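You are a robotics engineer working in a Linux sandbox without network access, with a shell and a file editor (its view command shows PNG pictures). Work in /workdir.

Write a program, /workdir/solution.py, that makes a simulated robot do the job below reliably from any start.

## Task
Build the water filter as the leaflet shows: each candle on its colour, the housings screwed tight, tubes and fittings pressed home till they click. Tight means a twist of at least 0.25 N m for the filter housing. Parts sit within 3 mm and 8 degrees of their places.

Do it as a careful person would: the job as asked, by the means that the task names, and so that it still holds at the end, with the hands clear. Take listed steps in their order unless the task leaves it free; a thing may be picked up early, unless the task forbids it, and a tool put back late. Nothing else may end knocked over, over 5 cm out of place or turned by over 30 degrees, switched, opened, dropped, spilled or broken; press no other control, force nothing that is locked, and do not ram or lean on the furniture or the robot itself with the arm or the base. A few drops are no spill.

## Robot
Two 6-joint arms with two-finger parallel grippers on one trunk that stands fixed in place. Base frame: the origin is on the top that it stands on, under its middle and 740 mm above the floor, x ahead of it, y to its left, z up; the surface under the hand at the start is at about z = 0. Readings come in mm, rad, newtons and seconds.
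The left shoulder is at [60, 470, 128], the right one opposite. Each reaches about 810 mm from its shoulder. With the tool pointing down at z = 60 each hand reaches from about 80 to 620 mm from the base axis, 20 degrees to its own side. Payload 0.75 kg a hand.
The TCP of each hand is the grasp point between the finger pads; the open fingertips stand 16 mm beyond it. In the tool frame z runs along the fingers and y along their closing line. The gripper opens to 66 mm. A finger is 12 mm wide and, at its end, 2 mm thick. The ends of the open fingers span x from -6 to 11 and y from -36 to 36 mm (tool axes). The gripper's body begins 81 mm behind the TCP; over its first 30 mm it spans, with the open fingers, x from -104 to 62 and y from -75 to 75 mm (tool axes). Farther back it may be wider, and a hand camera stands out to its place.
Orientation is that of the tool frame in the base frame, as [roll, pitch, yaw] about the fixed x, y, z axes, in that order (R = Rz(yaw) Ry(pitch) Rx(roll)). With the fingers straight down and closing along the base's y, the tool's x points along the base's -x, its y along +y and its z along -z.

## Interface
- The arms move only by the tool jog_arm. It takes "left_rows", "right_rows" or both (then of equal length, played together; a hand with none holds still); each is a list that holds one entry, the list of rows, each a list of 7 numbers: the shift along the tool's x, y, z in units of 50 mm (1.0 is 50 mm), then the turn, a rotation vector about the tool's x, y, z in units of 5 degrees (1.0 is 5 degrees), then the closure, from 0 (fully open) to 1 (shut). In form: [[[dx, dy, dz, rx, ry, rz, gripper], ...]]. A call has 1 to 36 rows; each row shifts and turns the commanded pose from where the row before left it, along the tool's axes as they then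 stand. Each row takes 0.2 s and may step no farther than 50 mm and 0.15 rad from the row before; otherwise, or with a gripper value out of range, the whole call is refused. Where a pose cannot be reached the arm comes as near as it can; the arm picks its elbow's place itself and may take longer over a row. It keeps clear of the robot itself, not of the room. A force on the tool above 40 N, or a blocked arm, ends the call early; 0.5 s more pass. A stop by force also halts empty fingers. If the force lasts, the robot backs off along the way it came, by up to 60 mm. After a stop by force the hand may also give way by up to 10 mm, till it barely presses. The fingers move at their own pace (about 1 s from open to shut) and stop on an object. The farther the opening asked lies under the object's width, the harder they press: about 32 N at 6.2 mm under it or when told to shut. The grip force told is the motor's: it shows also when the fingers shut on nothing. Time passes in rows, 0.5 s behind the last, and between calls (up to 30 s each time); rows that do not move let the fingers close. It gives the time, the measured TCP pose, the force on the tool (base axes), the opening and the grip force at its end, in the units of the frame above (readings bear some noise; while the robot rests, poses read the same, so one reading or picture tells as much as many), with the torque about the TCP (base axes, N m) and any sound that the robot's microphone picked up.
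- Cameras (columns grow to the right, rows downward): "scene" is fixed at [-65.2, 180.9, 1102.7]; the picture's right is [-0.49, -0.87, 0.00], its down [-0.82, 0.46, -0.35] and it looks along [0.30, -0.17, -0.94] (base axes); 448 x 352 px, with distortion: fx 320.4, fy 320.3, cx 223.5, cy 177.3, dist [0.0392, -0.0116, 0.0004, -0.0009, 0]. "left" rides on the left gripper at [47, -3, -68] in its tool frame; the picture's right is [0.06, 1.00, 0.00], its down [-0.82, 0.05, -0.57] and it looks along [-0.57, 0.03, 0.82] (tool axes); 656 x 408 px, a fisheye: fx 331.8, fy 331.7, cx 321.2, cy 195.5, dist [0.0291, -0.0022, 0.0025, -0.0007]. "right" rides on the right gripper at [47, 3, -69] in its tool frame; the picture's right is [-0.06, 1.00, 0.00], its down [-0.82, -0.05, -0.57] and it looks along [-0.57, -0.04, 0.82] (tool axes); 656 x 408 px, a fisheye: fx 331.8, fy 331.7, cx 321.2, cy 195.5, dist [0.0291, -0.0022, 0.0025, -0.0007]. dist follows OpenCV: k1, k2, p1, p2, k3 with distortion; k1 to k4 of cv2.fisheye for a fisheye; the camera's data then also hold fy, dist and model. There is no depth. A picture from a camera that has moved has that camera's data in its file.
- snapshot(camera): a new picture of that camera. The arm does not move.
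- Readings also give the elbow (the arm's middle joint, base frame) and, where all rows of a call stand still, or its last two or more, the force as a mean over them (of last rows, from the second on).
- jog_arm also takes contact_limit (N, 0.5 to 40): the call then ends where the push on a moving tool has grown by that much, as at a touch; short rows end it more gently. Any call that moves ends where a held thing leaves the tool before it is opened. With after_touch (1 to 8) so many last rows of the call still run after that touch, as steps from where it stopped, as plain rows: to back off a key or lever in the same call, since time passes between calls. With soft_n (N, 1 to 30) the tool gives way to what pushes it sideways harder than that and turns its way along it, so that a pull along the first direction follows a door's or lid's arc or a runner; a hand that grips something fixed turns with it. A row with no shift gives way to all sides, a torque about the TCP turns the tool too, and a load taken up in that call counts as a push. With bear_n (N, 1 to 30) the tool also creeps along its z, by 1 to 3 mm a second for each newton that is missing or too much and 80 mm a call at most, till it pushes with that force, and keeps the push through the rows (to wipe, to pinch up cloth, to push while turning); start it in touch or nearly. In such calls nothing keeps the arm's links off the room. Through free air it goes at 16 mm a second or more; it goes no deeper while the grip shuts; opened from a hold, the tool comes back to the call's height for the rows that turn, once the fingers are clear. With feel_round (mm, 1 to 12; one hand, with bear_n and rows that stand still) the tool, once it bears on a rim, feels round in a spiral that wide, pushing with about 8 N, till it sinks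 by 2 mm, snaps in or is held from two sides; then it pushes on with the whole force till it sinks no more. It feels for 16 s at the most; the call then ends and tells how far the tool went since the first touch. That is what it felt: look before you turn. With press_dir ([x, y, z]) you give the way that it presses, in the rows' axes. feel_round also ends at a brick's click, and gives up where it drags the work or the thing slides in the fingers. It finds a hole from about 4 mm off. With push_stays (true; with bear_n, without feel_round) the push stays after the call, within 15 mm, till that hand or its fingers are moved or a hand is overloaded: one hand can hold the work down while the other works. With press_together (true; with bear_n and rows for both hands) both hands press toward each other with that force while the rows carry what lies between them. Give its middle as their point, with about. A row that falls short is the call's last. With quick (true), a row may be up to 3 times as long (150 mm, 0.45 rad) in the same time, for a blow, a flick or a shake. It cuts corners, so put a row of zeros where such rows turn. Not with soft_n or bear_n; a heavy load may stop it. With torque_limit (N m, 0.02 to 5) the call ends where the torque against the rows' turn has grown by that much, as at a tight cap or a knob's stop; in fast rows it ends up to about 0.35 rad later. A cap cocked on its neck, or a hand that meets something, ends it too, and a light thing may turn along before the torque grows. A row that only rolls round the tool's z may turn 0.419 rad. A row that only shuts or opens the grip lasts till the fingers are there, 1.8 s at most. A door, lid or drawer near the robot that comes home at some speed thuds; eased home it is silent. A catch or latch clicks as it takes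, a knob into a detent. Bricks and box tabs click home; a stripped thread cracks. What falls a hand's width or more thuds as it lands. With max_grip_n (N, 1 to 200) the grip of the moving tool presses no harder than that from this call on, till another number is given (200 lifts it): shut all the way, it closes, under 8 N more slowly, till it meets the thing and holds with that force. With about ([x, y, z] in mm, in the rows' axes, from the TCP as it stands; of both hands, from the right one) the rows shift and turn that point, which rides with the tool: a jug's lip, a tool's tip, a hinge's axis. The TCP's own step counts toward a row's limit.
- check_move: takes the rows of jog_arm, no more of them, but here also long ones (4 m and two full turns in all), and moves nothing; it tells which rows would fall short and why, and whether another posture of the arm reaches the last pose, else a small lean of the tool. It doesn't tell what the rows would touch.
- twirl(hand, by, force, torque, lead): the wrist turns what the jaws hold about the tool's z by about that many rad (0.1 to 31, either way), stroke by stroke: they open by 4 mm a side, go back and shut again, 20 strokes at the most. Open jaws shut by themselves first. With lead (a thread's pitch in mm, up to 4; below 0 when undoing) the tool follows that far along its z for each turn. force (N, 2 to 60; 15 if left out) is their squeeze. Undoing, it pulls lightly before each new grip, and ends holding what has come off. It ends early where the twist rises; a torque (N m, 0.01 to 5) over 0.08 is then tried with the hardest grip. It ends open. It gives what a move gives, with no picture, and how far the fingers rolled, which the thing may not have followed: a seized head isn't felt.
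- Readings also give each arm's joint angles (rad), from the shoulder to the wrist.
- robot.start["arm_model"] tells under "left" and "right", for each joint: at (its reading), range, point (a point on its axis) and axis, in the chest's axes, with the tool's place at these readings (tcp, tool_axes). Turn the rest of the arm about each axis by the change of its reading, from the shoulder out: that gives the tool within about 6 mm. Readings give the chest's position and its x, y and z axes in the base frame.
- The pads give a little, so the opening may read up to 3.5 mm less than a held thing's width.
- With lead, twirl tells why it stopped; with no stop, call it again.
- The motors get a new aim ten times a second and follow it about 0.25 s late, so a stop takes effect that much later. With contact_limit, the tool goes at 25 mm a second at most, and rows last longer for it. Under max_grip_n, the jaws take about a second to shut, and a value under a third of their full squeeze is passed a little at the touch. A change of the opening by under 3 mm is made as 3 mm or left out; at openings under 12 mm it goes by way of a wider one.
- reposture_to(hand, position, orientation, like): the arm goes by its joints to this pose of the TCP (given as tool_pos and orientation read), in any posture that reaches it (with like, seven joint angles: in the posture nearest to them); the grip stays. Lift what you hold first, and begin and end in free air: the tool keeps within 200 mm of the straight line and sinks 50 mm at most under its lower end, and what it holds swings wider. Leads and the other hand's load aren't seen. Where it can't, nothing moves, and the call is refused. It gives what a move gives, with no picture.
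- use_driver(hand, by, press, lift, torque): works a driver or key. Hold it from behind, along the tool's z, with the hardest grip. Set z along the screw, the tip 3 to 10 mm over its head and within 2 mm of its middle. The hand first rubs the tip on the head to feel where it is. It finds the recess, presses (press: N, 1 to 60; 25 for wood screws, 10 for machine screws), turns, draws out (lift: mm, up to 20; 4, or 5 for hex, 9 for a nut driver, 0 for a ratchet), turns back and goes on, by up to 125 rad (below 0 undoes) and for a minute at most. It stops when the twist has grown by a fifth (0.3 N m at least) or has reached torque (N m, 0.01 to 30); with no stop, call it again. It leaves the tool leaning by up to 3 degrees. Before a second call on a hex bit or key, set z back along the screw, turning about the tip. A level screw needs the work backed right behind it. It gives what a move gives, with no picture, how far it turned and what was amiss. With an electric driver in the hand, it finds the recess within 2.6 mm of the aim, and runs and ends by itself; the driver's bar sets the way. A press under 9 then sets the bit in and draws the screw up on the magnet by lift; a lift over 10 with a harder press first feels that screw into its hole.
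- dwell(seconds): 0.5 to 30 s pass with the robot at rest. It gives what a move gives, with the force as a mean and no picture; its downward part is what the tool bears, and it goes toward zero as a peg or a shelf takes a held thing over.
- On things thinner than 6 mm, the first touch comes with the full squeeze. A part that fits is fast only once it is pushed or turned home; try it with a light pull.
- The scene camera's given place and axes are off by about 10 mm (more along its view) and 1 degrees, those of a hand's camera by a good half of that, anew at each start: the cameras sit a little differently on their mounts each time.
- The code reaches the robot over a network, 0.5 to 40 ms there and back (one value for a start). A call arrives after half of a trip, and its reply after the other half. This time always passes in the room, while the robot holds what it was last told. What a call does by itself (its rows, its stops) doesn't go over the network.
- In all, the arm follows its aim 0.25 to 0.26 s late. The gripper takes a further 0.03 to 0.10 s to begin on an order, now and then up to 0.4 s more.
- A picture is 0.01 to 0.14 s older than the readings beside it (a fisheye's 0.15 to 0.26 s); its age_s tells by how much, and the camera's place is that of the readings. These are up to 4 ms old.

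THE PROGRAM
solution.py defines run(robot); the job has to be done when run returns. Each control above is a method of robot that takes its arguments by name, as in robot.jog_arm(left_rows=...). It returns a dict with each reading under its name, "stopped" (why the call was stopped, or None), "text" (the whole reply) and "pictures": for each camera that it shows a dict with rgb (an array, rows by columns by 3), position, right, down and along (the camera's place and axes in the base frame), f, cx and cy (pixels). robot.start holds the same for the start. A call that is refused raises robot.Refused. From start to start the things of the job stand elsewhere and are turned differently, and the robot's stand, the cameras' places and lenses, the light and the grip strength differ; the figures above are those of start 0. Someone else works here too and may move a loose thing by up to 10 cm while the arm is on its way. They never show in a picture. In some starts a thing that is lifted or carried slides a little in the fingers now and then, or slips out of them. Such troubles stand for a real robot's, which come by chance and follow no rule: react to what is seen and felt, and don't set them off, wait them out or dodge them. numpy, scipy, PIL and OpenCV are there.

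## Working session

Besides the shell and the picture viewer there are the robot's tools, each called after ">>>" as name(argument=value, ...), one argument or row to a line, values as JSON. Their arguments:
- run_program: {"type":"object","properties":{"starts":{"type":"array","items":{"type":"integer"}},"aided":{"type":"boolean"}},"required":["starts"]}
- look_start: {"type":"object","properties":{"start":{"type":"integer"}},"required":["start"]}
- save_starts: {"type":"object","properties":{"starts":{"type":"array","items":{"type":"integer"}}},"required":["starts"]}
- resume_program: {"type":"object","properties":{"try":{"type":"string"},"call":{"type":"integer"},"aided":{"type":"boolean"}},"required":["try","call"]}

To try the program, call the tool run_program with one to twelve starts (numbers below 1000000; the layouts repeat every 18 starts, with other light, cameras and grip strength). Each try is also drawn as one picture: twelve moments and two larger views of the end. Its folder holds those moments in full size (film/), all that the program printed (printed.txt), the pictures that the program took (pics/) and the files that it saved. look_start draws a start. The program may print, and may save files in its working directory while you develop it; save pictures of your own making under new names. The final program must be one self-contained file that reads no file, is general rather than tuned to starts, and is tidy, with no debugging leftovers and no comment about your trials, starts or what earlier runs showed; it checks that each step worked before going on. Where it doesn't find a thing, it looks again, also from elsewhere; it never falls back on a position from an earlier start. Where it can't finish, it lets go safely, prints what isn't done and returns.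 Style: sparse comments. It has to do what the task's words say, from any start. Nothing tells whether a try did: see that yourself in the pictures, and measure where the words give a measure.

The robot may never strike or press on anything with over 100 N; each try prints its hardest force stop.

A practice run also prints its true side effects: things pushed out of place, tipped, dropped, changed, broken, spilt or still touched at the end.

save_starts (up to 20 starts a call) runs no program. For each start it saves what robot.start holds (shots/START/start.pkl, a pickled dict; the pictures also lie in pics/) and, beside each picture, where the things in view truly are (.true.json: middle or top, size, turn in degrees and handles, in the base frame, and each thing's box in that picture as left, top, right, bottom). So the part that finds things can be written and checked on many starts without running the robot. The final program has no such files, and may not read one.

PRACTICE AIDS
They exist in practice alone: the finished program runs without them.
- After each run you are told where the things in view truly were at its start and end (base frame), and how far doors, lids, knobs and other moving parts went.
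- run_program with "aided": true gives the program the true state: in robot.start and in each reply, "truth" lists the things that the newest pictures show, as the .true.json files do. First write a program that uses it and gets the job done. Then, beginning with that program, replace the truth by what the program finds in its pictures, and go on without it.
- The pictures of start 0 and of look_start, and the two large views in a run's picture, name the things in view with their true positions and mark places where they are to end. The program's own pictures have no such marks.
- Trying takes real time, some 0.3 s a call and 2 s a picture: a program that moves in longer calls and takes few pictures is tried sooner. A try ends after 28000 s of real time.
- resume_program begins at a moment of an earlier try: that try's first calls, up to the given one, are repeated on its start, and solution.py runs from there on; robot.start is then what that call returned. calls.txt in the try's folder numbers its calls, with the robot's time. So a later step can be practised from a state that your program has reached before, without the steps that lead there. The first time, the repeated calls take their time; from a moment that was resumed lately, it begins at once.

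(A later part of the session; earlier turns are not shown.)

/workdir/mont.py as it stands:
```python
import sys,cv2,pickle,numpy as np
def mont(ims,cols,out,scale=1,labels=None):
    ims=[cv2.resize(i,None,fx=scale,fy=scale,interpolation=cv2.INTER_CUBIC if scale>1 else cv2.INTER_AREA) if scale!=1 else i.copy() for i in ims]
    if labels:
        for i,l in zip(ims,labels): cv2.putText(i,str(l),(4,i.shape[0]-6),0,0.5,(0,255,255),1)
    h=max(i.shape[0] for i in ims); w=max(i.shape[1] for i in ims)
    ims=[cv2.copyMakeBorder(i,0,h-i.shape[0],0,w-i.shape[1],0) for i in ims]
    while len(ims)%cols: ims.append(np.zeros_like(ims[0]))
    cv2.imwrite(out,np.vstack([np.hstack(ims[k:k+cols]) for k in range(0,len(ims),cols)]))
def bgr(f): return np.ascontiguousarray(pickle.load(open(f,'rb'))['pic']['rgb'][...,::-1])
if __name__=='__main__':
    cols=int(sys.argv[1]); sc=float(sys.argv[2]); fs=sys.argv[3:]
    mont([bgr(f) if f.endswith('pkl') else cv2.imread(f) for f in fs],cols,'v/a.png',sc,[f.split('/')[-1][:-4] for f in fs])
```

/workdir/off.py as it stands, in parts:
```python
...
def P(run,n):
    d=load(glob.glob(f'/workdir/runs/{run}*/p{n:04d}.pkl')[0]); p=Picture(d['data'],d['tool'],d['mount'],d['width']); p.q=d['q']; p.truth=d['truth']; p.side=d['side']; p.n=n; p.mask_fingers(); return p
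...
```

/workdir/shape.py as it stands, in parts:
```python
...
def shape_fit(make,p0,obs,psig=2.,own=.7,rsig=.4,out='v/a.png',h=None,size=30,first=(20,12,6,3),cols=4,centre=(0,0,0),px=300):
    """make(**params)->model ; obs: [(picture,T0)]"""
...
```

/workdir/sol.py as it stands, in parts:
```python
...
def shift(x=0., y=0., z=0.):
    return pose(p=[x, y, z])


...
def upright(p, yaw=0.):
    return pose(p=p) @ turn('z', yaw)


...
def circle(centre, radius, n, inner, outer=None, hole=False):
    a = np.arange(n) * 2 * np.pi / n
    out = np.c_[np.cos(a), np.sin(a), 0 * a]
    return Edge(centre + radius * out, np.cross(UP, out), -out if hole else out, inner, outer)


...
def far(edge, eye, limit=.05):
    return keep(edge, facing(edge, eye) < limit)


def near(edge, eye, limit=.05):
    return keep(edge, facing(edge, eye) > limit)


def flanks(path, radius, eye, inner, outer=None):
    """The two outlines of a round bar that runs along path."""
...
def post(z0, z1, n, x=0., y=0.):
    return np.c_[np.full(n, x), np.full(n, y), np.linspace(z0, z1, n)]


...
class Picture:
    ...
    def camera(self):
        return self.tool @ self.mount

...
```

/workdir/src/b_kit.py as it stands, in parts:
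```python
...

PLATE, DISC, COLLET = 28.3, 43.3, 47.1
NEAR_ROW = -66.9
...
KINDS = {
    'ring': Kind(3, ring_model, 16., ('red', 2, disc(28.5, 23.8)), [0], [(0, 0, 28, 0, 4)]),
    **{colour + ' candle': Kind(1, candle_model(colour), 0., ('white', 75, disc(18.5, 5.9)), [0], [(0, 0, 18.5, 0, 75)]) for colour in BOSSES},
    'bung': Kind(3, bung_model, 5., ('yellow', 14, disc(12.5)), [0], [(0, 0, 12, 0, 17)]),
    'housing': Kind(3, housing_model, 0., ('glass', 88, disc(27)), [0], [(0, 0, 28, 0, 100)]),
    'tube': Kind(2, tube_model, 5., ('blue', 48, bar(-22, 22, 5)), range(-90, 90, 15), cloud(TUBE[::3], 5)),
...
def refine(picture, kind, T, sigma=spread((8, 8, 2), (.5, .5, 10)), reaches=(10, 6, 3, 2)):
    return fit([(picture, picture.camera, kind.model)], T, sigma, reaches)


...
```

```bash
cd /workdir && cat src/e_room.py src/f_job.py
```

```text
# ---------------------------------------------------------------- the work place

class Part:
    def __init__(self, name):
        self.name, self.kind = name, KINDS[name]
        self.T, self.hold, self.fitted = None, None, False

    def posts(self, T=None):
        T, posts = self.T if T is None else T, np.array(self.kind.posts, float)
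        feet, tops = apply(T, posts[:, [0, 1, 3]]), apply(T, posts[:, [0, 1, 4]])
        return np.c_[(feet + tops)[:, :2] / 2, posts[:, 2], np.sort([feet[:, 2], tops[:, 2]], 0).T]

    def points(self):
        return np.concatenate([circle([x, y, z], r, 8 if r > 10 else 3, None).points for x, y, r, *ends in self.kind.posts for z in ends])


def block(xs, ys, zs):
    return np.array(np.meshgrid(*(np.linspace(a, b, int(abs(b - a) / 22) + 2) for a, b in (xs, ys, zs)))).reshape(3, -1).T


BODY = np.concatenate([block((-20, 20), (-77, 77), (-75, -105)), block((-38, 30), (-17, 17), (-87, -135)),
                       block((45, 62), (-10, 10), (-68, -97)), block((-30, 30), (-30, 30), (-160, -225))[::2],
                       apply(shift(-98, 0, -95) @ turn('y', 27), block((0, 40), (-26, 26), (0, -34)))])


def hand_points(width):
    points = []
    for z in (15, 5, -8, -22, -38, -55, -72):
        back, front = np.interp(z, (-72, -55, 15), (-20, -28, -1.2)), np.interp(z, (-72, -55, -38, 15), (20, 30, 20, 8.7))
        faces = np.interp(z, (-55, 15), (6.5, 0)), np.interp(z, (-55, -38, 15), (28, 25, 2))
        points += [(x, side * (width / 2 + y), z) for x in np.linspace(back, front, 3) for y in faces for side in (-1, 1)]
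    return np.r_[points, BODY]


class Room:
    """What is known of the things on the table."""

    def __init__(self, arms):
        self.parts = [Part(name) for name, kind in KINDS.items() for _ in range(kind.count)]
        self.fixed = [(0, 0, 55, 0, 100), (0, 0, 28, 0, 600)] + [(*arm.points[0, :2], 60, 0, 150) for arm in arms]
        self.wall = self.leaflet = self.head = None

    def posts(self, without=None):
        return np.concatenate([self.fixed] + [part.posts() for part in self.parts if part.T is not None and part is not without])

    def gaps(self, points, posts):
        across = np.hypot(points[:, :1] - posts[:, 0], points[:, 1:2] - posts[:, 1]) - posts[:, 2]
        over = np.maximum(posts[:, 3] - points[:, 2:], points[:, 2:] - posts[:, 4])
        gaps = (np.hypot(across.clip(0), over.clip(0)) + np.maximum(across, over).clip(None, 0)).min(1)
        if self.wall is not None:
            gaps = np.minimum(gaps, 4 - apply(inv(self.wall), points)[:, 0])
        if self.leaflet is not None:
            x, y, z = apply(inv(self.leaflet[0] @ turn('y', 26)), points).T
            gaps = np.minimum(gaps, np.max([-x, np.abs(y) - self.leaflet[1], z - 295], 0))
        return gaps

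    def spare(self, T, hand, posts):
        """The least room that the hand has at T, less a margin that grows toward the wrist."""
        points = apply(T, hand)
        gaps = np.minimum(self.gaps(points, posts), np.where(hand[:, 2] < -45, points[:, 2] - 30, np.inf))
        return (gaps - np.interp(hand[:, 2], (-90, 15), (8, 1.5))).min()

    def update(self, picture):
        """Takes over the places of the loose parts that a picture shows, and returns these parts."""
        picture.screens = [(shift(x, y), r + 2, z0, z1) for part in self.parts if part.fitted for x, y, r, z0, z1 in part.posts()]
        loose, sightings, seen = [part for part in self.parts if not part.fitted and part.kind.mark], [], []
        for name in {part.name for part in loose}:
            for T in candidates(picture, KINDS[name]):
                for flip in (0, 180) if name == 'elbow' else (0,):
                    found = refine(picture, KINDS[name], T @ shift(y=flip / 12) @ turn('z', flip), reaches=(6, 3, 2))
                    whole = sum(len(edge.points) for edge in KINDS[name].model(apply(inv(found.T), picture.camera[:3, 3])))
                    if found.hits > .55 * whole and np.linalg.norm(found.T[:2, 3] - picture.camera[:2, 3]) < 340:
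                        sightings.append((found.hits / whole, name, found.T))
        sightings.sort(key=lambda s: -s[0])
        sightings = [s for k, s in enumerate(sightings) if all(apart(s[2], t[2]) > (44 if s[1] == t[1] == 'tube' else 24) for t in sightings[:k])]
        for limit in (30, 140, np.inf):
            for sighting in list(sightings):
                distances = {part: 150 if part.T is None else apart(part.T, sighting[2]) for part in loose
                             if part.name == sighting[1] and part not in seen}
                part = min(distances, key=distances.get, default=None)
                if part and distances[part] < min(limit, 151):
                    part.T = sighting[2]
                    seen.append(part)
                    sightings = [s for s in sightings if s is not sighting]
        picture.screens = []
        return seen


def apart(A, B):
    return np.linalg.norm(A[:2, 3] - B[:2, 3])


def strain(arm, T):
    """How awkward a pose is for an arm."""
    stretch = np.linalg.norm(T[:3, 3] - 200 * T[:3, 2] - arm.points[1])
    q = arm.joints_for(T) if stretch < 592 else None
    if q is None:
        return np.inf
    cramped = 170 - np.linalg.norm((T[:3, 3] - 200 * T[:3, 2] - arm.points[1])[:2])
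    return (max(stretch - 500, 0) / 30) ** 2 + (max(cramped, 0) / 30) ** 2 + (q[5] / 1.2) ** 2 + q[3] ** 2 + (max(.7 - abs(q[4]), 0) / .1) ** 2


def cost(room, arm, poses, hand, posts, bound=np.inf):
    total = 0.
    for T in poses:
        spare = room.spare(T, hand, posts)
        total += ((max(14 - spare, 0) / 6) ** 2 + 30 * max(-spare, 0)) / len(poses)
    for T in poses:
        total += strain(arm, T) / len(poses) if total < bound else 0
    return total


def raised(arm, T, level):
    """T brought up to a level, and toward the shoulder if it has to be."""
    T = shift(z=max(level - T[2, 3], 0)) @ T
    inward = unit((arm.points[1] - T[:3, 3] + 200 * T[:3, 2]) * [1, 1, 0])
    for _ in range(20):
        if np.linalg.norm(T[:3, 3] - 200 * T[:3, 2] - arm.points[1]) > 594:
            T = pose(p=5 * inward) @ T
    return T


def travel(room, arm, goal, part=None):
    """Goes up, over and down to a pose, on the lowest way that is clear for the hand and what it holds."""
    posts, hand, start, ways = room.posts(part), hand_points(max(arm.width, OPEN * (1 - arm.closure))), arm.tool, []
    for level in range(60, 361, 30):
        A, B = raised(arm, start, level), raised(arm, goal, level)
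        corners = [arm.q, arm.joints_for(A), arm.joints_for(B), arm.joints_for(goal)]
        if any(q is None for q in corners):
            continue
        steps = int(np.abs(corners[2] - corners[1]).max() / .07 + apart(A, B) / 60) + 2
        swing = list(np.linspace(corners[1], corners[2], steps))
        straight = [arm.joints_for(pose(arm.true_pose(q)[:3, :3], p)) for q, p in zip(swing, np.linspace(A[:3, 3], B[:3, 3], steps))]
        for over in (swing, straight):
            if any(q is None for q in over) or np.abs(np.diff(over, axis=0)).max() > .25:
                continue
            way = [*np.linspace(*corners[:2], 4)[1:-1], *over, *np.linspace(*corners[2:], 4)[1:-1]]
            spare = np.inf
            for T in map(arm.true_pose, way):
                wanted = min(apart(T, start), apart(T, goal), 40) * .4
                spare = min(spare, room.spare(T, hand, posts) - wanted)
                load = apply(T @ part.hold, part.points()) if part else apply(T, hand[:12])
                if wanted > 2:
                    spare = min(spare, room.gaps(load, posts).min() - wanted, load[:, 2].min() - (55 if part else 105) - wanted)
            ways.append((spare, [*over[:-1:2], *corners[2:]]))
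            if spare >= 0:
                break
        if ways and ways[-1][0] >= 0:
            break
    spare, way = max(ways, key=lambda w: round(w[0]), default=(-np.inf, None))
    if spare < -12:
        raise Trouble('there is no clear way for the %s arm' % arm.side)
    if arm.drive([q for q, before in zip(way, [arm.q] + way) if np.abs(q - before).max() > 1e-4] or way[-1:], 40., wait=1):
        raise Trouble('the %s arm met something on its way' % arm.side)


def vantage(room, arm, spot):
    """A good pose from which to look down on a spot."""
    hand, posts, best = hand_points(OPEN), room.posts(), (np.inf, None)
    for lean in (0, 15, 30, -15):
        for yaw in range(-180, 180, 20):
            T = hand_at([*spot[:2], 0], yaw, lean)
            sight = T[:3, :3] @ [-.33, 0, 1]
            T[:3, 3] += sight * 275 / sight[2] - T[:3, :3] @ arm.mount[:3, 3]
            score = (lean / 15) ** 2 + cost(room, arm, [T], hand, posts, best[0])
            if score < best[0]:
                best = score, T
    return best[1] if best[0] < 60 else None


# ---------------------------------------------------------------- taking parts

# How a part is held. low: height of the lowest fingertip on it; bite: from the fingertips to the middle of the contact.
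Hold = namedtuple('Hold', 'low bite width opening squeeze draw yaws leans banks')
ROUND = range(-180, 180, 15)
HOLDS = {
    'ring': Hold(-1., 3, 56, 66, 2, 10, ROUND, (0,), (0,)),
    'candle': Hold(50, 12, 36, 58, 20, 10, ROUND, (0, 10, 20, 30, 40), (0,)),
    'bung': Hold(10, 4, 24, 42, 25, 18, ROUND, (0, 15, -15, 25, -25, 35, -35), (0,)),
    'housing': Hold(66, 12, 54, 66, 25, 10, ROUND, (0, 8, 16, 24), (0,)),
    'tube': Hold(39, 8, 9.5, 30, 32, 26, (90, -90), (0, 10, 20, 30, 40), (0, 10, -10, 20, -20)),
    'gauge': Hold(27.5, 7, 40, 56, 32, 26, ROUND, (0, 10, 20, 30, 40), (0,)),
    'elbow': Hold(24, 8, 16, 34, 32, 26, (90, -90), (0, 10, 20, 30, 40), (0,)),
    'cap': Hold(4, 7, 26, 46, 25, 10, ROUND, (0, 15, -15, 25, -25, 35, -35), (0,)),
}


def grasp_pose(hold, yaw, lean, bank):
    height = hold.low + hold.bite * np.cos(np.radians(lean)) + 5 * np.sin(np.radians(abs(lean)))
    return hand_at([0, 0, height], yaw, lean, bank) @ shift(-3.75, 0, hold.bite - 15)


class Job:
    def __init__(self, robot):
        self.robot = robot
        self.right, self.left = Arm(robot, 'right'), Arm(robot, 'left')
        self.room = Room([self.right, self.left])

    def park(self, arm):
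        travel(self.room, arm, hand_at([280, np.sign(arm.points[0, 1]) * 400, 260]))

    def prepare(self):
        room, right, left = self.room, self.right, self.left
        left.move(hand_at([280, 400, 280]))
        room.head = calibrate(right)
        right.closure, pictures = 0., []
        for spot, yaw, lean in (((330, -60, 225), 20, 12), ((350, -280, 230), 0, 15), ((400, -420, 230), 0, 10),
                                ((270, -400, 230), -85, 12), ((170, -350, 220), -90, 22)):
            right.move(hand_at(spot, yaw, lean), wait=1)
            pictures.append(right.look())
        right.move(hand_at([280, -400, 260]))
        room.wall = find_border(pictures[3:], -90, 450)[0]
        leaflet, length = find_border(pictures[:3], 0, room.head[0, 3] + 70)
        room.leaflet = None if leaflet is None else (leaflet, max(425 - length / 2, length / 2))
        calibrate(left, room.head)
        left.closure = 0.
        for spot, yaw, lean in (((340, 200, 225), -60, 5), ((170, 180, 225), -60, 5)):
            left.move(hand_at(spot, yaw, lean), wait=1)
            pictures.append(left.look())
        left.move(hand_at([280, 400, 260]))
        for picture in pictures:
            room.update(picture)

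    def plan(self, arm, part, seat):
        """The best way to hold a part, and the seat turned to suit it."""
        hold, posts, best = HOLDS[part.name.split()[-1]], self.room.posts(part), (np.inf, None, None)
        wide, narrow = hand_points(hold.opening), hand_points(min(hold.width + 10, OPEN))
        for bank in hold.banks:
            for lean in hold.leans:
                slant = (lean / 14) ** 2 + (bank / 10) ** 2
                if slant > best[0]:
                    continue
                picks, places = [], []
                for yaw in hold.yaws:
                    G = grasp_pose(hold, yaw, lean, bank)
                    A, B = part.T @ G, seat @ G
                    picks.append(cost(self.room, arm, [A, A @ shift(z=-25), A @ shift(z=-50), shift(z=hold.draw + 15) @ A], wide, posts, best[0]))
                    places.append(cost(self.room, arm, [B, shift(z=35) @ B], narrow, posts, best[0]))
                i, j = (np.argmin(np.add(picks, places)),) * 2 if part.name in ('gauge', 'elbow') else (np.argmin(picks), np.argmin(places))
                if slant + picks[i] + places[j] < best[0]:
                    best = slant + picks[i] + places[j], grasp_pose(hold, hold.yaws[i], lean, bank), seat @ turn('z', hold.yaws[j] - hold.yaws[i])
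                    self.chosen = hold.yaws[i], hold.yaws[j], lean, bank, round(best[0], 1)
        return best

    def find(self, arm, part):
        """Looks where the part was last seen, then around there, then over the whole table."""
        spots = [np.array([x, y]) for y in (-180, -330, -30, -480, 120, -570) for x in (420, 280, 160, 540)]
        if part.T is not None:
            last = part.T[:2, 3]
            spots = [last + step for step in ((0, 0), (-80, 0), (80, 0), (0, 80), (0, -80))] + sorted(spots, key=lambda s: np.linalg.norm(s - last))
        arm.closure = 0.
        for k, spot in enumerate(spots):
            T = vantage(self.room, arm, spot)
            if T is not None:
                travel(self.room, arm, T)
                if part in self.room.update(arm.look()):
                    return
            if k == 4:
                part.T = None
        raise Trouble('no %s is found' % part.name)

    def take(self, arm, part, G):
        hold = HOLDS[part.name.split()[-1]]
        arm.closure = 1 - hold.opening / OPEN
        travel(self.room, arm, part.T @ G @ shift(z=-50))
        for back, sigma in ((50, spread((8, 8, 2), (1, 1, 8))), (0, spread(2, (.5, .5, 2)))):
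            if not back:
                arm.move(part.T @ G @ shift(z=-28), stride=15)
                arm.move(part.T @ G @ shift(z=-6), stride=10)
                arm.move(part.T @ G, stride=6)
            found = refine(arm.look(), part.kind, part.T, sigma, (20, 10, 6, 3, 2))
            log(' take', self.robot.n, back, dg(inv(part.T) @ found.T), found.hits, found.tried, 'tool', dg(inv(found.T @ G) @ arm.tool))
            if found.hits < .5 * found.tried:
                raise Trouble('the %s is not where it was' % part.name)
            part.T = found.T
        arm.grip(0, max_grip_n=hold.squeeze)
        log(' width', arm.width, arm.reply[arm.side + '_finger_force'])
        part.hold = inv(arm.tool) @ part.T
        arm.move(shift(z=hold.draw + 15) @ arm.tool, stride=8)
        log(' width', arm.width)

    def sight(self, arm, part):
        """Looks at the part in the hand and at the head below it."""
        picture = arm.look()
        found = refine(picture, part.kind, arm.tool @ part.hold, spread(2, 2), (12, 6, 3, 2))
        log(' hand', self.robot.n, dg(inv(arm.tool @ part.hold) @ found.T), found.hits, found.tried)
        part.hold = inv(arm.tool) @ found.T
        posts = np.concatenate([part.posts(found.T)] + [other.posts() for other in self.room.parts if other.fitted and other.name != 'ring'])
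        picture.screens = [] if part.name == 'ring' else [(shift(x, y), r + 1, z0, z1) for x, y, r, z0, z1 in posts]
        head = fit([(picture, picture.camera, head_model)], self.room.head, spread((3, 3, 1.5), .3), (10, 6, 3, 2))
        log(' head', dg(inv(self.room.head) @ head.T), head.hits, head.tried)
        return head.T @ inv(self.room.head)
```

```bash
cd /workdir && cat src/d_calib.py build.py dev.py off.py
```

```text
# ---------------------------------------------------------------- calibration

def find_head(picture):
    """The filter head, from its green and its cream seat."""
    spots = {colour: [picture.on_level(b.mean(0), DISC) for b in picture.blobs(colour, 120)] for colour in ('green', 'cream')}
    best = Fit(None, 0, 0)
    for green in spots['green']:
        for cream in spots['cream']:
            way = cream - green
            if abs(np.linalg.norm(way) - 180) < 25:
                guess = upright((green + cream) / 2 * [1, 1, 0], np.degrees(np.arctan2(-way[0], way[1])))
                found = fit([(picture, picture.camera, head_model)], guess, spread(20, 6), (20, 12, 6, 3, 2))
                if found.hits > best.hits:
                    best = found
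    return best


def fit_mount(arm, pictures):
    """Where the camera really sits, from the outlines of the fingers."""
    views = [(p, np.eye(4), finger_model(p.width)) for p in pictures]
    given = inv(arm.mount)
    tries = [fit(views, given, spread(8, .5), (24, 12, 6, 3, 2), start=shift(x, y) @ given)
             for x, y in ((0, 0), (6, 0), (-6, 0), (0, 6), (0, -6))]
    best = max(tries, key=lambda f: f.hits)
    if best.hits < .45 * best.tried:
        raise Trouble('the fingers are not seen clearly')
    arm.mount = inv(best.T)


def fit_joints(arm, sightings, head, head_known):
    """Joint offsets that make all sightings of the head agree; returns the head's pose."""
    loose, tight = spread(50, 10), spread(2, .5)
    sure = np.r_[np.radians([1 if head_known else .01, .6, .6, 2, 2, 3]), (2, 2, 3) if head_known else (.01, .01, 3)]

    def misses(x):
        arm.offsets, arm.base = x[:6], x[6:9]
        T = upright([*x[9:11], 0], x[11]) if not head_known else head
        out = [to_vec(inv(arm.true_pose(q) @ arm.mount) @ T @ inv(seen)) / spread(.5, .15) for q, seen in sightings]
        return np.r_[np.ravel(out), x[:9] / sure]

    x = least_squares(misses, np.r_[arm.offsets, arm.base, head[:2, 3], yaw_of(head)], loss='soft_l1', x_scale=[.01] * 6 + [1] * 6).x
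    arm.fit_miss = misses(x)[:-9].reshape(-1, 6)
    return head if head_known else upright([*x[9:11], 0], x[11])


SURVEYS = {
    'right': [((-25, -10, 200), 0, 0, 0), ((-70, -60, 150), 0, 20, 0), ((-10, -110, 160), 80, 0, 0), ((-10, 20, 150), 55, 25, 0),
              ((-30, 80, 160), -50, 0, 0), ((-50, 0, 160), 0, -10, -20)],
    'left': [((-20, 200, 230), -80, 10, 0), ((-50, 130, 205), -70, 28, 0), ((-70, 150, 205), -20, 10, -20), ((-10, 170, 205), -120, 10, 0),
             ((-10, 190, 205), -85, 0, 0)],
}


def calibrate(arm, head=None):
    """Looks at the head and the fingers from several sides to learn the camera's mount and the joints' offsets."""
    known = head is not None
    if not known:
        for spot in ((280, -170, 240), (280, -260, 240), (260, -80, 240), (210, -170, 260), (350, -170, 240)):
            arm.move(hand_at(spot), wait=1)
            found = find_head(arm.look(masked=False))
            if found.hits > 150:
                head = upright(found.T[:3, 3] * [1, 1, 0], yaw_of(found.T))
                break
        else:
            raise Trouble('the filter head is not found')
    pictures = []
    for k, (spot, *angles) in enumerate(SURVEYS[arm.side]):
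        T = head @ hand_at(spot, *angles)
        while arm.joints_for(T) is None and np.linalg.norm(T[:3, 3] - arm.points[1]) > 400:
            T = pose(p=10 * unit((arm.points[1] - T[:3, 3]) * [1, 1, 0])) @ T
        arm.closure = (0., .45, 0., .3, 0., .15)[k]
        arm.move(T, wait=2)
        pictures.append(arm.look(masked=False))
    fit_mount(arm, pictures)
    sightings = []
    for picture in pictures:
        picture.mount = arm.mount
        picture.mask_fingers()
    for _ in range(2):
        sightings = []
        for picture in pictures:
            picture.tool = arm.true_pose(picture.q)
            view = [(picture, picture.camera, head_model)]
            found = fit(view, head, spread(20, 6), (20, 12, 6, 3, 2))
            if found.hits < .6 * found.tried:
                found = max(found, find_head(picture), key=lambda f: f.hits)
            if found.hits > max(110, .5 * found.tried):
                sightings.append((picture.q, inv(picture.camera) @ found.T))
                head = fit_joints(arm, sightings, head, known)
        if len(sightings) == len(pictures):
            break
    if len(sightings) < 3:
        raise Trouble('the %s arm could not be calibrated' % arm.side)
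    return head
import sys,glob,base64
s=''.join(open(f).read() for f in sorted(glob.glob('/workdir/src/*.py')))
open('/workdir/sol.py','w').write(s)
if len(sys.argv)>1:
    s+=open('/workdir/dev.py').read()
    for f in sys.argv[1:]:
        s+=open(f).read() if f.endswith('.py') else 'STATE = %r\n'%base64.b64encode(open(f,'rb').read())
open('/workdir/solution.py','w').write(s)


import pickle, traceback, time
np.set_printoptions(precision=2, suppress=True, linewidth=200)
_log = open('log.txt', 'w')
def log(*a, **k):
    print(*a, file=_log, **k); _log.flush()
def dg(T):
    x = to_vec(T); return np.r_[x[:3], np.degrees(x[3:])]
class Spy:
    def __init__(s, robot, n=0):
        s._r = robot; s.n = n; s.start = robot.start; s.Refused = robot.Refused; s.truth = None; s.t = 0
    def __getattr__(s, name):
        f = getattr(s._r, name)
        def call(**kw):
            r = f(**kw); s.n += 1; s.truth = r.get('truth') or s.truth; s.t = r.get('t', s.t)
            extra = [l for l in r['text'].split('\n') if not l.startswith(('left', 'right', 'chest', 't:', 'taken', 'stops so far', 'stopped in'))]
            if extra or r.get('stopped'): log('   #%d t=%.0f' % (s.n, s.t), name, r.get('stopped'), extra)
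            return r
        return call
_look = Arm.look
PICS = []
def _dlook(self, *a, **k):
    p = _look(self, *a, **k)
    n = self.robot.n
    pickle.dump(dict(data=p.data, tool=p.tool, mount=p.mount, width=p.width, q=p.q, side=self.side, truth=self.robot.truth), open('p%04d.pkl' % n, 'wb'))
    p.n = n
    return p
Arm.look = _dlook
STATE = None
def save_state(J):
    arms = {a.side: {k: getattr(a, k) for k in ('offsets', 'base', 'slack', 'mount', 'closure', 'axes', 'points', 'zero', 'limits', 'home', 'side')} for a in (J.right, J.left)}
    room = {k: v for k, v in vars(J.room).items() if k != 'parts'}
    parts = [{k: v for k, v in vars(p).items() if k != 'kind'} for p in J.room.parts]
    pickle.dump((J.robot.n, arms, room, parts), open('s%04d.pkl' % J.robot.n, 'wb')); log('STATE', J.robot.n)
def checkpoint(J):
    J.right.jog(J.right.still(1)); save_state(J)
def begin(robot):
    if STATE is None:
        J = Job(Spy(robot)); J.prepare(); checkpoint(J); return J
    import base64
    n, arms, room, parts = pickle.loads(base64.b64decode(STATE)); robot = Spy(robot, n)
    init = Arm.__init__
    def restore(a, robot, side):
        a.robot = robot; vars(a).update(arms[side]); a.read(robot.start)
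    Arm.__init__ = restore; J = Job(robot); Arm.__init__ = init
    vars(J.room).update(room)
    for p, d in zip(J.room.parts, parts): vars(p).update(d)
    return J
def tru(robot, name, near):
    ts = [t for t in robot.truth or [] if name in t['name']]
    if ts:
        t = min(ts, key=lambda t: np.linalg.norm(np.array(t['centre'][:2]) - near[:2])); return t['centre'], 'tilt', t['tilt'], t['foot_top_z'], 'yaw', t['yaw']
from sol import *
import pickle,glob
from mont import mont
np.set_printoptions(precision=2, suppress=True, linewidth=200)
def load(f): return pickle.load(open(f,'rb'))
def dg(T):
    x = to_vec(T); return np.r_[x[:3], np.degrees(x[3:])]
def P(run,n):
    d=load(glob.glob(f'/workdir/runs/{run}*/p{n:04d}.pkl')[0]); p=Picture(d['data'],d['tool'],d['mount'],d['width']); p.q=d['q']; p.truth=d['truth']; p.side=d['side']; p.n=n; p.mask_fingers(); return p
def show(p,items=(),scale=1,crop=None,reach=2):
    im=cv2.resize(np.ascontiguousarray(p.data['rgb'][...,::-1]),None,fx=scale,fy=scale,interpolation=cv2.INTER_CUBIC)
    def dots(uv,col):
        for q in (np.asarray(uv).reshape(-1,2)+.5)*scale-.5:
            if 0<=q[0]<im.shape[1]-1 and 0<=q[1]<im.shape[0]-1: im[int(q[1]):int(q[1])+2,int(q[0]):int(q[0])+2]=col
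    for T,model in items:
        Tc=inv(p.camera)@T
        if not callable(model): dots(p.project(apply(Tc,model)),(255,0,255)); continue
        for e in model(inv(Tc)[:3,3]):
            dots(p.project(apply(Tc,e.points)),(0,0,255)); dots(p.trace(Tc,e,reach)[1],(0,255,0))
    if crop is not None:
        c,h=crop; c=np.asarray(c,float)
        if len(c)==3: c=p.project(apply(inv(p.camera),c))
        im=cv2.getRectSubPix(im,(int(2*h*scale),int(2*h*scale)),tuple(float(round(v*scale))+.5 for v in c))
    cv2.putText(im,str(p.n),(3,14),0,.5,(0,255,255),1)
    return im
def rect(p,T,ax,ay,rx,ry,s=2,step=20):
    X,Y=np.meshgrid(np.arange(rx[0],rx[1],1/s),np.arange(ry[0],ry[1],1/s))
    Q=X[...,None]*np.array(ax,float)+Y[...,None]*np.array(ay,float)
    uv=p.project(apply(inv(p.camera)@T,Q)).astype(np.float32)
    im=cv2.remap(np.ascontiguousarray(p.data['rgb'][...,::-1]),uv,None,cv2.INTER_CUBIC)
    ov=im.copy()
    for x in np.arange(np.ceil(rx[0]/step)*step,rx[1],step):
        u=int((x-rx[0])*s); cv2.line(ov,(u,0),(u,9999),(0,255,0),1); cv2.putText(im,'%d'%x,(u+1,10),0,.33,(0,0,255),1)
    for y in np.arange(np.ceil(ry[0]/step)*step,ry[1],step):
        v=int((y-ry[0])*s); cv2.line(ov,(0,v),(9999,v),(0,255,0),1); cv2.putText(im,'%d'%y,(1,v-1),0,.33,(0,0,255),1)
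    return cv2.addWeighted(im,.8,ov,.2,0)
def job(f):
    n,arms,room,parts=load(glob.glob(f)[0]); J=Job.__new__(Job)
    for side in arms:
        a=Arm.__new__(Arm); vars(a).update(arms[side]); a.q=a.zero; a.width=66; setattr(J,side,a)
    J.room=Room([J.right,J.left]); vars(J.room).update(room)
    for p,d in zip(J.room.parts,parts): vars(p).update(d)
    return J
if __name__=='__main__':
    import sys
    mont([show(P(sys.argv[1],int(n))) for n in sys.argv[3:]],int(sys.argv[2]),'/workdir/v/a.png')
```

```bash
cd /workdir; cat exp.py; cat shape.py; ls runs; ls runs/012_start12 | head -30; cat shots/12/pics/*scene*.true.json | head -c 3000
```

```text
def run(robot):
    J=begin(robot); robot=J.robot; R=J.right; room=J.room
    R.move(hand_at([250,-200,150],0),wait=2)
    r=robot.check_move(right_rows=[R.still(1)]); log({k:v for k,v in r.items() if k!='text'})
    r=robot.check_move(right_rows=[[[-20,0,0,0,0,0,0]]])
    def st(): return np.r_[R.reply['right_tool_pos'],np.array(R.reply['right_joint angles'])[JOINTS]*1e3-q0,(R.q-np.array(R.reply['right_joint angles'])[JOINTS])*1e3]
    q0=np.array(R.reply['right_joint angles'])[JOINTS]*1e3
    def rep(name):
        for k in range(3):
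            R.jog([[.2,.2,-.2,.5,.5,.5,0],[0]*7]+R.rows(from_vec(np.r_[10,10,-10,np.radians([2.5]*3)]),np.eye(4),9)); log(name,st().round(1))
    rep('base')
    for name,rows in (('x.004',[[.004,0,0,0,0,0,0]]*25),('x.013-.026',[[.013,0,0,0,0,0,0]]*24+[[-.026,0,0,0,0,0,0]]*12),('y.0014',[[0,.0014,0,0,0,0,0]]*36)):
        R.jog(rows); rep(name)
    for k in range(4): R.jog(R.still(1)); log('still',st().round(1))
from off import *
from scipy.spatial import cKDTree
def shape_fit(make,p0,obs,psig=2.,own=.7,rsig=.4,out='v/a.png',h=None,size=30,first=(20,12,6,3),cols=4,centre=(0,0,0),px=300):
    """make(**params)->model ; obs: [(picture,T0)]"""
    names=list(p0); x0=np.array([p0[k] for k in names],float); x=x0.copy()
    M=lambda x: make(**dict(zip(names,x)))
    sg=spread(own,.3); nx=len(x)
    Ts=[fit([(p,p.camera,M(x))],T,spread((8,8,1),.3),first).T for p,T in obs]; com=np.zeros(6)
    for reach in (6,4,3,2,2):
        data=[]
        for (p,_),T in zip(obs,Ts):
            Tc=inv(p.camera)@T; data.append([p.trace(Tc,e,reach)[1:3] for e in M(x)(inv(Tc)[:3,3])])
        def res(v):
            m=M(v[:len(x)]); o=[(v[:len(x)]-x0)/psig*.3,v[-6:]/spread(10,rsig)*.3]
            for k,((p,T0),d) in enumerate(zip(obs,data)):
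                y=v[len(x)+6*k:][:6]; o+=[(y-v[-6:])/sg*.1]*20; Tc=inv(p.camera)@T0@from_vec(y); eye=inv(inv(p.camera)@Ts[k])[:3,3]
                for e,(uv,n) in zip(m(eye),d):
                    if not len(uv): continue
                    if not len(e.points): o.append(np.zeros(len(uv))); continue
                    q=p.project(apply(Tc,e.points)); t=unit(p.project(apply(Tc,e.points+.1*e.tangents))-q); i=cKDTree(q).query(uv)[1]
                    o.append(((uv-q[i])*(t[i][:,::-1]*[-1,1])).sum(1))
            return np.concatenate(o)
        v=np.r_[x,np.ravel([to_vec(inv(T0)@T) for (p,T0),T in zip(obs,Ts)]),com]
        r=least_squares(res,v,loss='cauchy',f_scale=.4,max_nfev=12,x_scale=np.r_[np.ones(len(x)),np.tile([1,1,1,.01,.01,.01],len(obs)+1)]); v=r.x; com=v[-6:]; x=v[:len(x)]
        Ts=[T0@from_vec(v[len(x)+6*k:][:6]) for k,(p,T0) in enumerate(obs)]
    print({k:round(float(a),2) for k,a in zip(names,x)},'mad %.2f'%np.median(np.abs(r.fun)))
    ims=[]
    for (p,T0),T in zip(obs,Ts):
        f=fit([(p,p.camera,M(x))],T,spread(.01,.01),(2,)); print(p.n,dg(inv(T0)@T),f.hits,f.tried)
        c=apply(T,centre); hh=int(size*330/np.linalg.norm(c-p.camera[:3,3])); ims.append(show(p,[(T,M(x))],px/2/hh,(c,hh)))
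    return ims
def arc(c,r,a0,a1,n):
    a=np.radians(np.linspace(a0,a1,n)); return np.array(c,float)+r*np.c_[0*a,np.cos(a),np.sin(a)]
def tri(obs):
    A=np.zeros((3,3)); b=np.zeros(3)
    for p,uv in obs:
        o=p.camera[:3,3]; d=p.data; xy=(np.array(uv,float)-[d['cx'],d['cy']])/[d['f'],d['fy']]; a=bent=np.linalg.norm(xy)
        for _ in range(6): a=bent/np.polyval([*d['dist'][::-1],1],a*a)
        r=p.camera[:3,:3]@np.r_[np.sin(a)*xy/bent,np.cos(a)]; M=np.eye(3)-np.outer(r,r); A+=M; b+=M@o
    return np.linalg.solve(A,b)
002_start7
003_start0
004_start0
004_start12
004_start16
005_start0
006_start12
007_start12
008_start14
008_start17
008_start3
008_start5
008_start6
008_start8
009_start12
010_start12
011_start12
012_start12
013_start12
014_start12
calls.txt
film
film.png
log.txt
p0263.pkl
p0282.pkl
p0285.pkl
p0304.pkl
p0307.pkl
p0324.pkl
pics
printed.txt
s0325.pkl
solution.py
{"time_s": 0.0, "things": [{"name": "sealing ring", "centre": [236.0, -454.0, 18.0], "size": [56.0, 56.0, 4.0], "yaw": -87.0, "tilt": 0, "foot_top_z": [16.0, 20.0], "box": [336, 199, 356, 218]}, {"name": "sediment candle", "centre": [405.0, -103.0, 38.0], "size": [37.0, 37.0, 75.0], "yaw": -87.0, "tilt": 0, "foot_top_z": [0.0, 75.0], "box": [246, 116, 259, 137]}, {"name": "candle bung", "centre": [260.0, -570.0, 14.0], "size": [24.0, 24.0, 17.0], "yaw": -89.0, "tilt": 0, "foot_top_z": [5.0, 22.0], "box": [381, 209, 390, 217]}, {"name": "sealing ring", "centre": [324.0, -450.0, 18.0], "size": [56.0, 56.0, 4.0], "yaw": -87.0, "tilt": 0, "foot_top_z": [16.0, 20.0], "box": [341, 174, 360, 191]}, {"name": "carbon candle", "centre": [404.0, 56.0, 38.0], "size": [37.0, 37.0, 75.0], "yaw": -97.0, "tilt": 0, "foot_top_z": [0.0, 75.0], "box": [200, 103, 212, 124]}, {"name": "candle bung", "centre": [318.0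, -569.0, 14.0], "size": [24.0, 24.0, 17.0], "yaw": -89.0, "tilt": 0, "foot_top_z": [5.0, 22.0], "box": [384, 192, 392, 200]}, {"name": "sealing ring", "centre": [412.0, -446.0, 18.0], "size": [56.0, 56.0, 4.0], "yaw": -87.0, "tilt": 0, "foot_top_z": [16.0, 20.0], "box": [346, 150, 364, 166]}, {"name": "mineral candle", "centre": [408.0, -22.0, 38.0], "size": [37.0, 37.0, 75.0], "yaw": -83.0, "tilt": 0, "foot_top_z": [0.0, 75.0], "box": [223, 108, 236, 130]}, {"name": "candle bung", "centre": [376.0, -568.0, 14.0], "size": [24.0, 24.0, 17.0], "yaw": -89.0, "tilt": 0, "foot_top_z": [5.0, 22.0], "box": [386, 175, 395, 183]}, {"name": "filter housing", "centre": [413.0, -180.0, 50.0], "size": [57.0, 57.0, 100.0], "yaw": -92.0, "tilt": 0, "foot_top_z": [0.0, 100.0], "box": [265, 116, 286, 144]}, {"name": "filter housing", "centre": [398.0, -275.0, 50.0], "size": [57.0, 57.0, 100.0], "yaw": -87.0, "tilt": 0, "foot_top_z": [0.0, 100.0], "box": [292, 128, 315, 156]}, {"name": "filter housing", "centre": [407.0, -361.0, 50.0], "size": [57.0, 57.0, 100.0], "yaw": -87.0, "tilt": 0, "foot_top_z": [0.0, 100.0], "box": [318, 134, 343, 162]}, {"name": "link tube", "centre": [124.0, 68.0, 32.0], "size": [62.0, 10.0, 54.0], "yaw": -80.0, "tilt": 0, "foot_top_z": [5.0, 60.0], "box": [162, 184, 183, 193]}, {"name": "link tube", "centre": [173.0, 77.0, 32.0], "size": [62.0, 10.0, 54.0], "yaw": -80.0, "tilt": 0, "foot_top_z": [5.0, 60.0], "box": [166, 169, 186, 177]}, {"name": "inlet elbow", "centre": [268.0, 77.0, 25.0], "size": [30.0, 16.0, 41.0], "yaw": -80.0, "tilt": 3, "foot_top_z": [4.0, 47.0], "box": [181, 144, 191, 152]}, {"name": "pressure gauge", "centre": [225.0, 112.0, 26.0], "size": [40.0, 40.0, 42.0], "yaw": -80.0, "tilt": 0, "foot_top_z": [5.0, 47.0], "box": [165, 148, 178, 162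]}]}
```

View /workdir/start0/pics/000_scene.png

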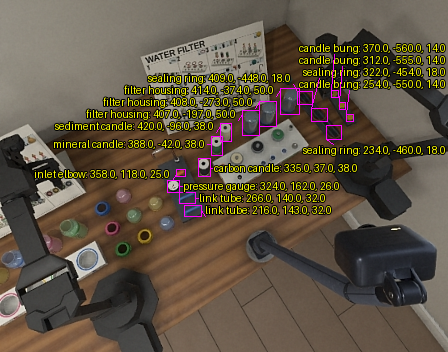

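View /workdir/start0/pics/000_right.png

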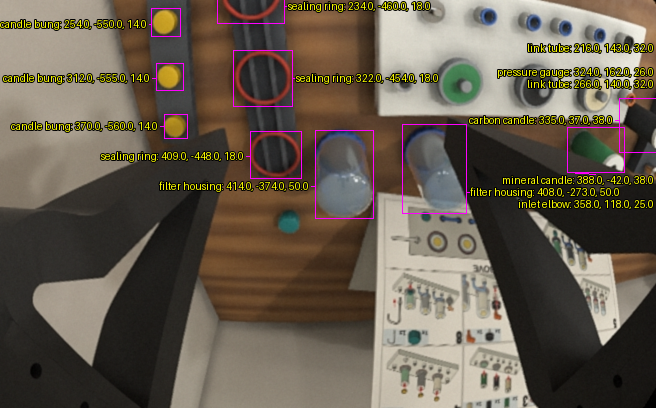

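```bash
cd /workdir && sed -i 's/PLATE, DISC, COLLET = 28.3, 43.3, 47.1/PLATE, DISC, COLLET = 30., 44., 47.8/' src/b_kit.py && python3 build.py && cat > t1.py <<'E'
from shape import *
names={'cream':'sediment','black':'carbon','green':'mineral'}
ims=[]
for colour in names:
    obs=[]
    for st in (3,5,6,8,14,17):
        for n in (25,28):
            p=P('008_start%d/../008_start%d'%(st,st),n)
            p.tool=shift(z=.7)@p.tool
            for t in p.truth:
                if names[colour] in t['name']:
                    T=upright([*t['centre'][:2],0])
                    f=refine(p,KINDS[colour+' candle'],T)
                    if f.tried>110 and np.linalg.norm(T[:2,3]-p.camera[:2,3])<200: obs.append((p,T))
    def make(rt,rc,rh,rb,zc,zb):
        return lambda eye: [far(circle([0, 0, 75], rt, 60, 'white'), eye, 0), near(circle([0, 0, zc], rc, 60, None, colour), eye, .1),
                        circle([0, 0, 75], rh, 30, 'white', hole=True), *flanks(post(10, 66, 16), rb, eye, colour),
                        near(circle([0, 0, zb], rb, 60, colour), eye, .08)]
    print(colour,len(obs))
    ims+=shape_fit(make,dict(rt=18.5,rc=18.5,rh=5.9,rb=17.8,zc=71,zb=5),obs[:5],centre=(0,0,40),size=50,px=240)[:5]
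mont(ims,5,'v/a.png')
E
python3 t1.py
```

```text
cream 5
{'rt': 19.35, 'rc': 18.43, 'rh': 6.48, 'rb': 18.73, 'zc': 69.57, 'zb': 7.4} mad 0.07
25 [ 3.3  -1.28 -1.64 -0.07 -0.2   0.  ] 89 145
28 [ 0.51 -0.88 -1.66  0.49 -0.5   0.  ] 102 124
25 [ 5.18 -0.28 -1.36 -0.14 -0.16 -0.  ] 96 142
28 [ 5.44 -0.2  -0.81  0.06 -0.17  0.  ] 112 146
25 [-3.8  12.25 -1.12 -0.12 -0.68 -0.  ] 106 131
black 4
{'rt': 17.63, 'rc': 17.28, 'rh': 5.77, 'rb': 16.98, 'zc': 70.72, 'zb': 9.83} mad 0.08
25 [  0.64 -11.64  15.45   0.34  -0.91  -0.  ] 126 141
25 [ -6.29 -10.52  16.24   0.59  -0.71  -0.  ] 125 143
25 [-2.15 -9.69 16.52  0.69 -0.73  0.  ] 114 129
25 [-17.2    9.05  15.95   0.21  -1.1   -0.  ] 115 143
green 7
{'rt': 18.51, 'rc': 17.97, 'rh': 6.07, 'rb': 17.75, 'zc': 70.23, 'zb': 8.13} mad 0.06
25 [-0.59 -5.21  6.91 -0.22 -0.41 -0.  ] 107 145
28 [  0.12 -12.47   7.47   0.24  -0.32   0.  ] 117 146
25 [-2.18 -4.27  7.14  0.08 -0.51  0.  ] 131 144
25 [-4.4  -2.83  7.42 -0.09 -0.45  0.  ] 115 139
25 [ 0.23 -1.13  7.19 -0.19 -0.33  0.  ] 109 143
```

View /workdir/v/a.png

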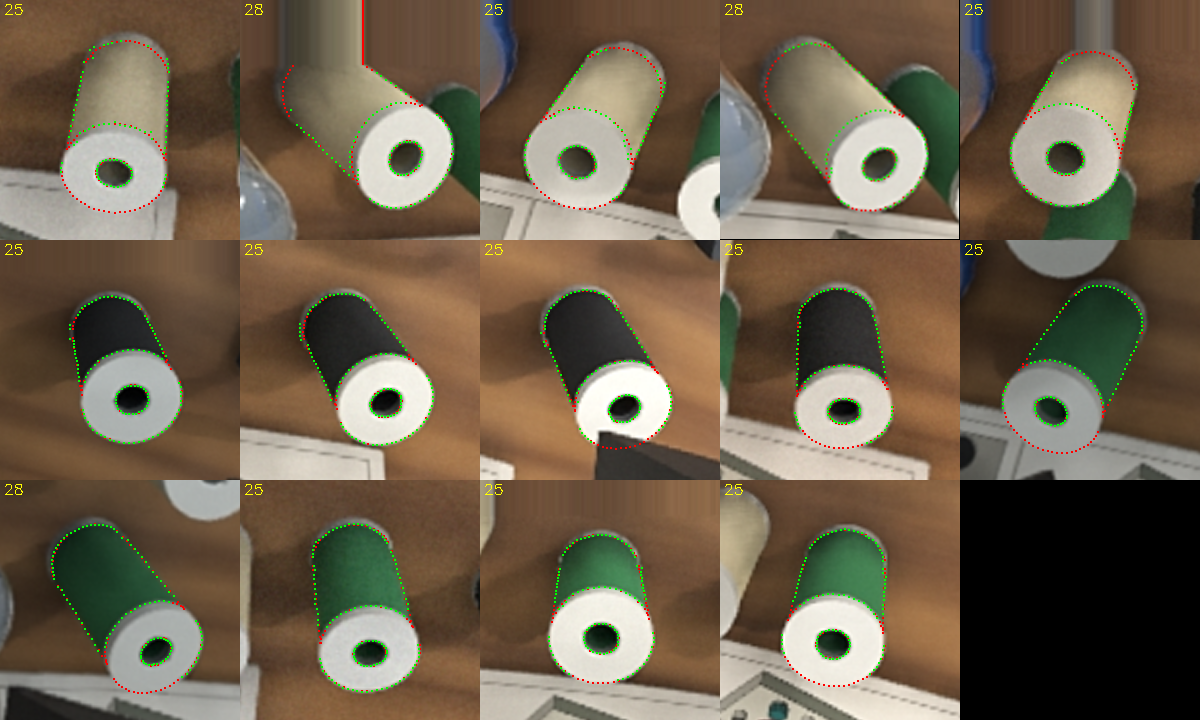

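```bash
cd /workdir && sed -i 's/v\[-6:\]\/spread(10,rsig)\*.3/v[-6:]\/spread(csig,rsig)*.3/; s/def shape_fit(make,p0,obs,psig=2.,own=.7,/def shape_fit(make,p0,obs,psig=2.,csig=10,own=.7,/' shape.py && sed -i 's/centre=(0,0,40),size=50/csig=(10,10,.002),own=(20,20,.05),centre=(0,0,40),size=50/; s/obs\[:5\]/obs[:7]/' t1.py && python3 t1.py
```

```text
cream 5
{'rt': 19.25, 'rc': 18.47, 'rh': 6.44, 'rb': 18.62, 'zc': 69.85, 'zb': 7.27} mad 0.03
25 [ 2.03 -1.41 -0.   -0.07 -0.21 -0.  ] 87 145
28 [-0.4  -2.37  0.    0.3  -0.32  0.  ] 102 122
25 [ 4.56 -0.   -0.   -0.17 -0.29 -0.  ] 96 142
28 [ 5.15 -0.58  0.    0.2  -0.28  0.  ] 111 146
25 [-4.9  12.42  0.   -0.07 -0.3   0.  ] 104 130
black 4
{'rt': 19.22, 'rc': 18.89, 'rh': 6.29, 'rb': 18.5, 'zc': 70.44, 'zb': 4.28} mad 0.04
25 [ 7.81 -6.47  0.    0.27 -0.83 -0.  ] 126 141
25 [ 0.43 -1.08  0.    0.5  -0.62 -0.  ] 124 143
25 [ 6.41  0.41 -0.    0.71 -0.69  0.  ] 115 129
25 [-5.54 13.87 -0.    0.2  -1.02 -0.  ] 117 143
green 7
{'rt': 19.19, 'rc': 18.66, 'rh': 6.3, 'rb': 18.48, 'zc': 70.09, 'zb': 5.44} mad 0.04
25 [ 5.05 -7.81 -0.   -0.28 -0.53 -0.  ] 107 145
28 [ 5.43 -7.23  0.    0.31 -0.44  0.  ] 116 146
25 [ 3.14 -1.31  0.    0.15 -0.59  0.  ] 130 144
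25 [-0.67 -1.62  0.01 -0.04 -0.49 -0.  ] 114 139
25 [ 5.05 -0.74 -0.   -0.1  -0.53 -0.  ] 109 143
25 [-4.88 14.19  0.   -0.04 -0.69 -0.  ] 84 144
25 [-9.42  8.57 -0.    0.13 -0.7   0.  ] 82 124
```

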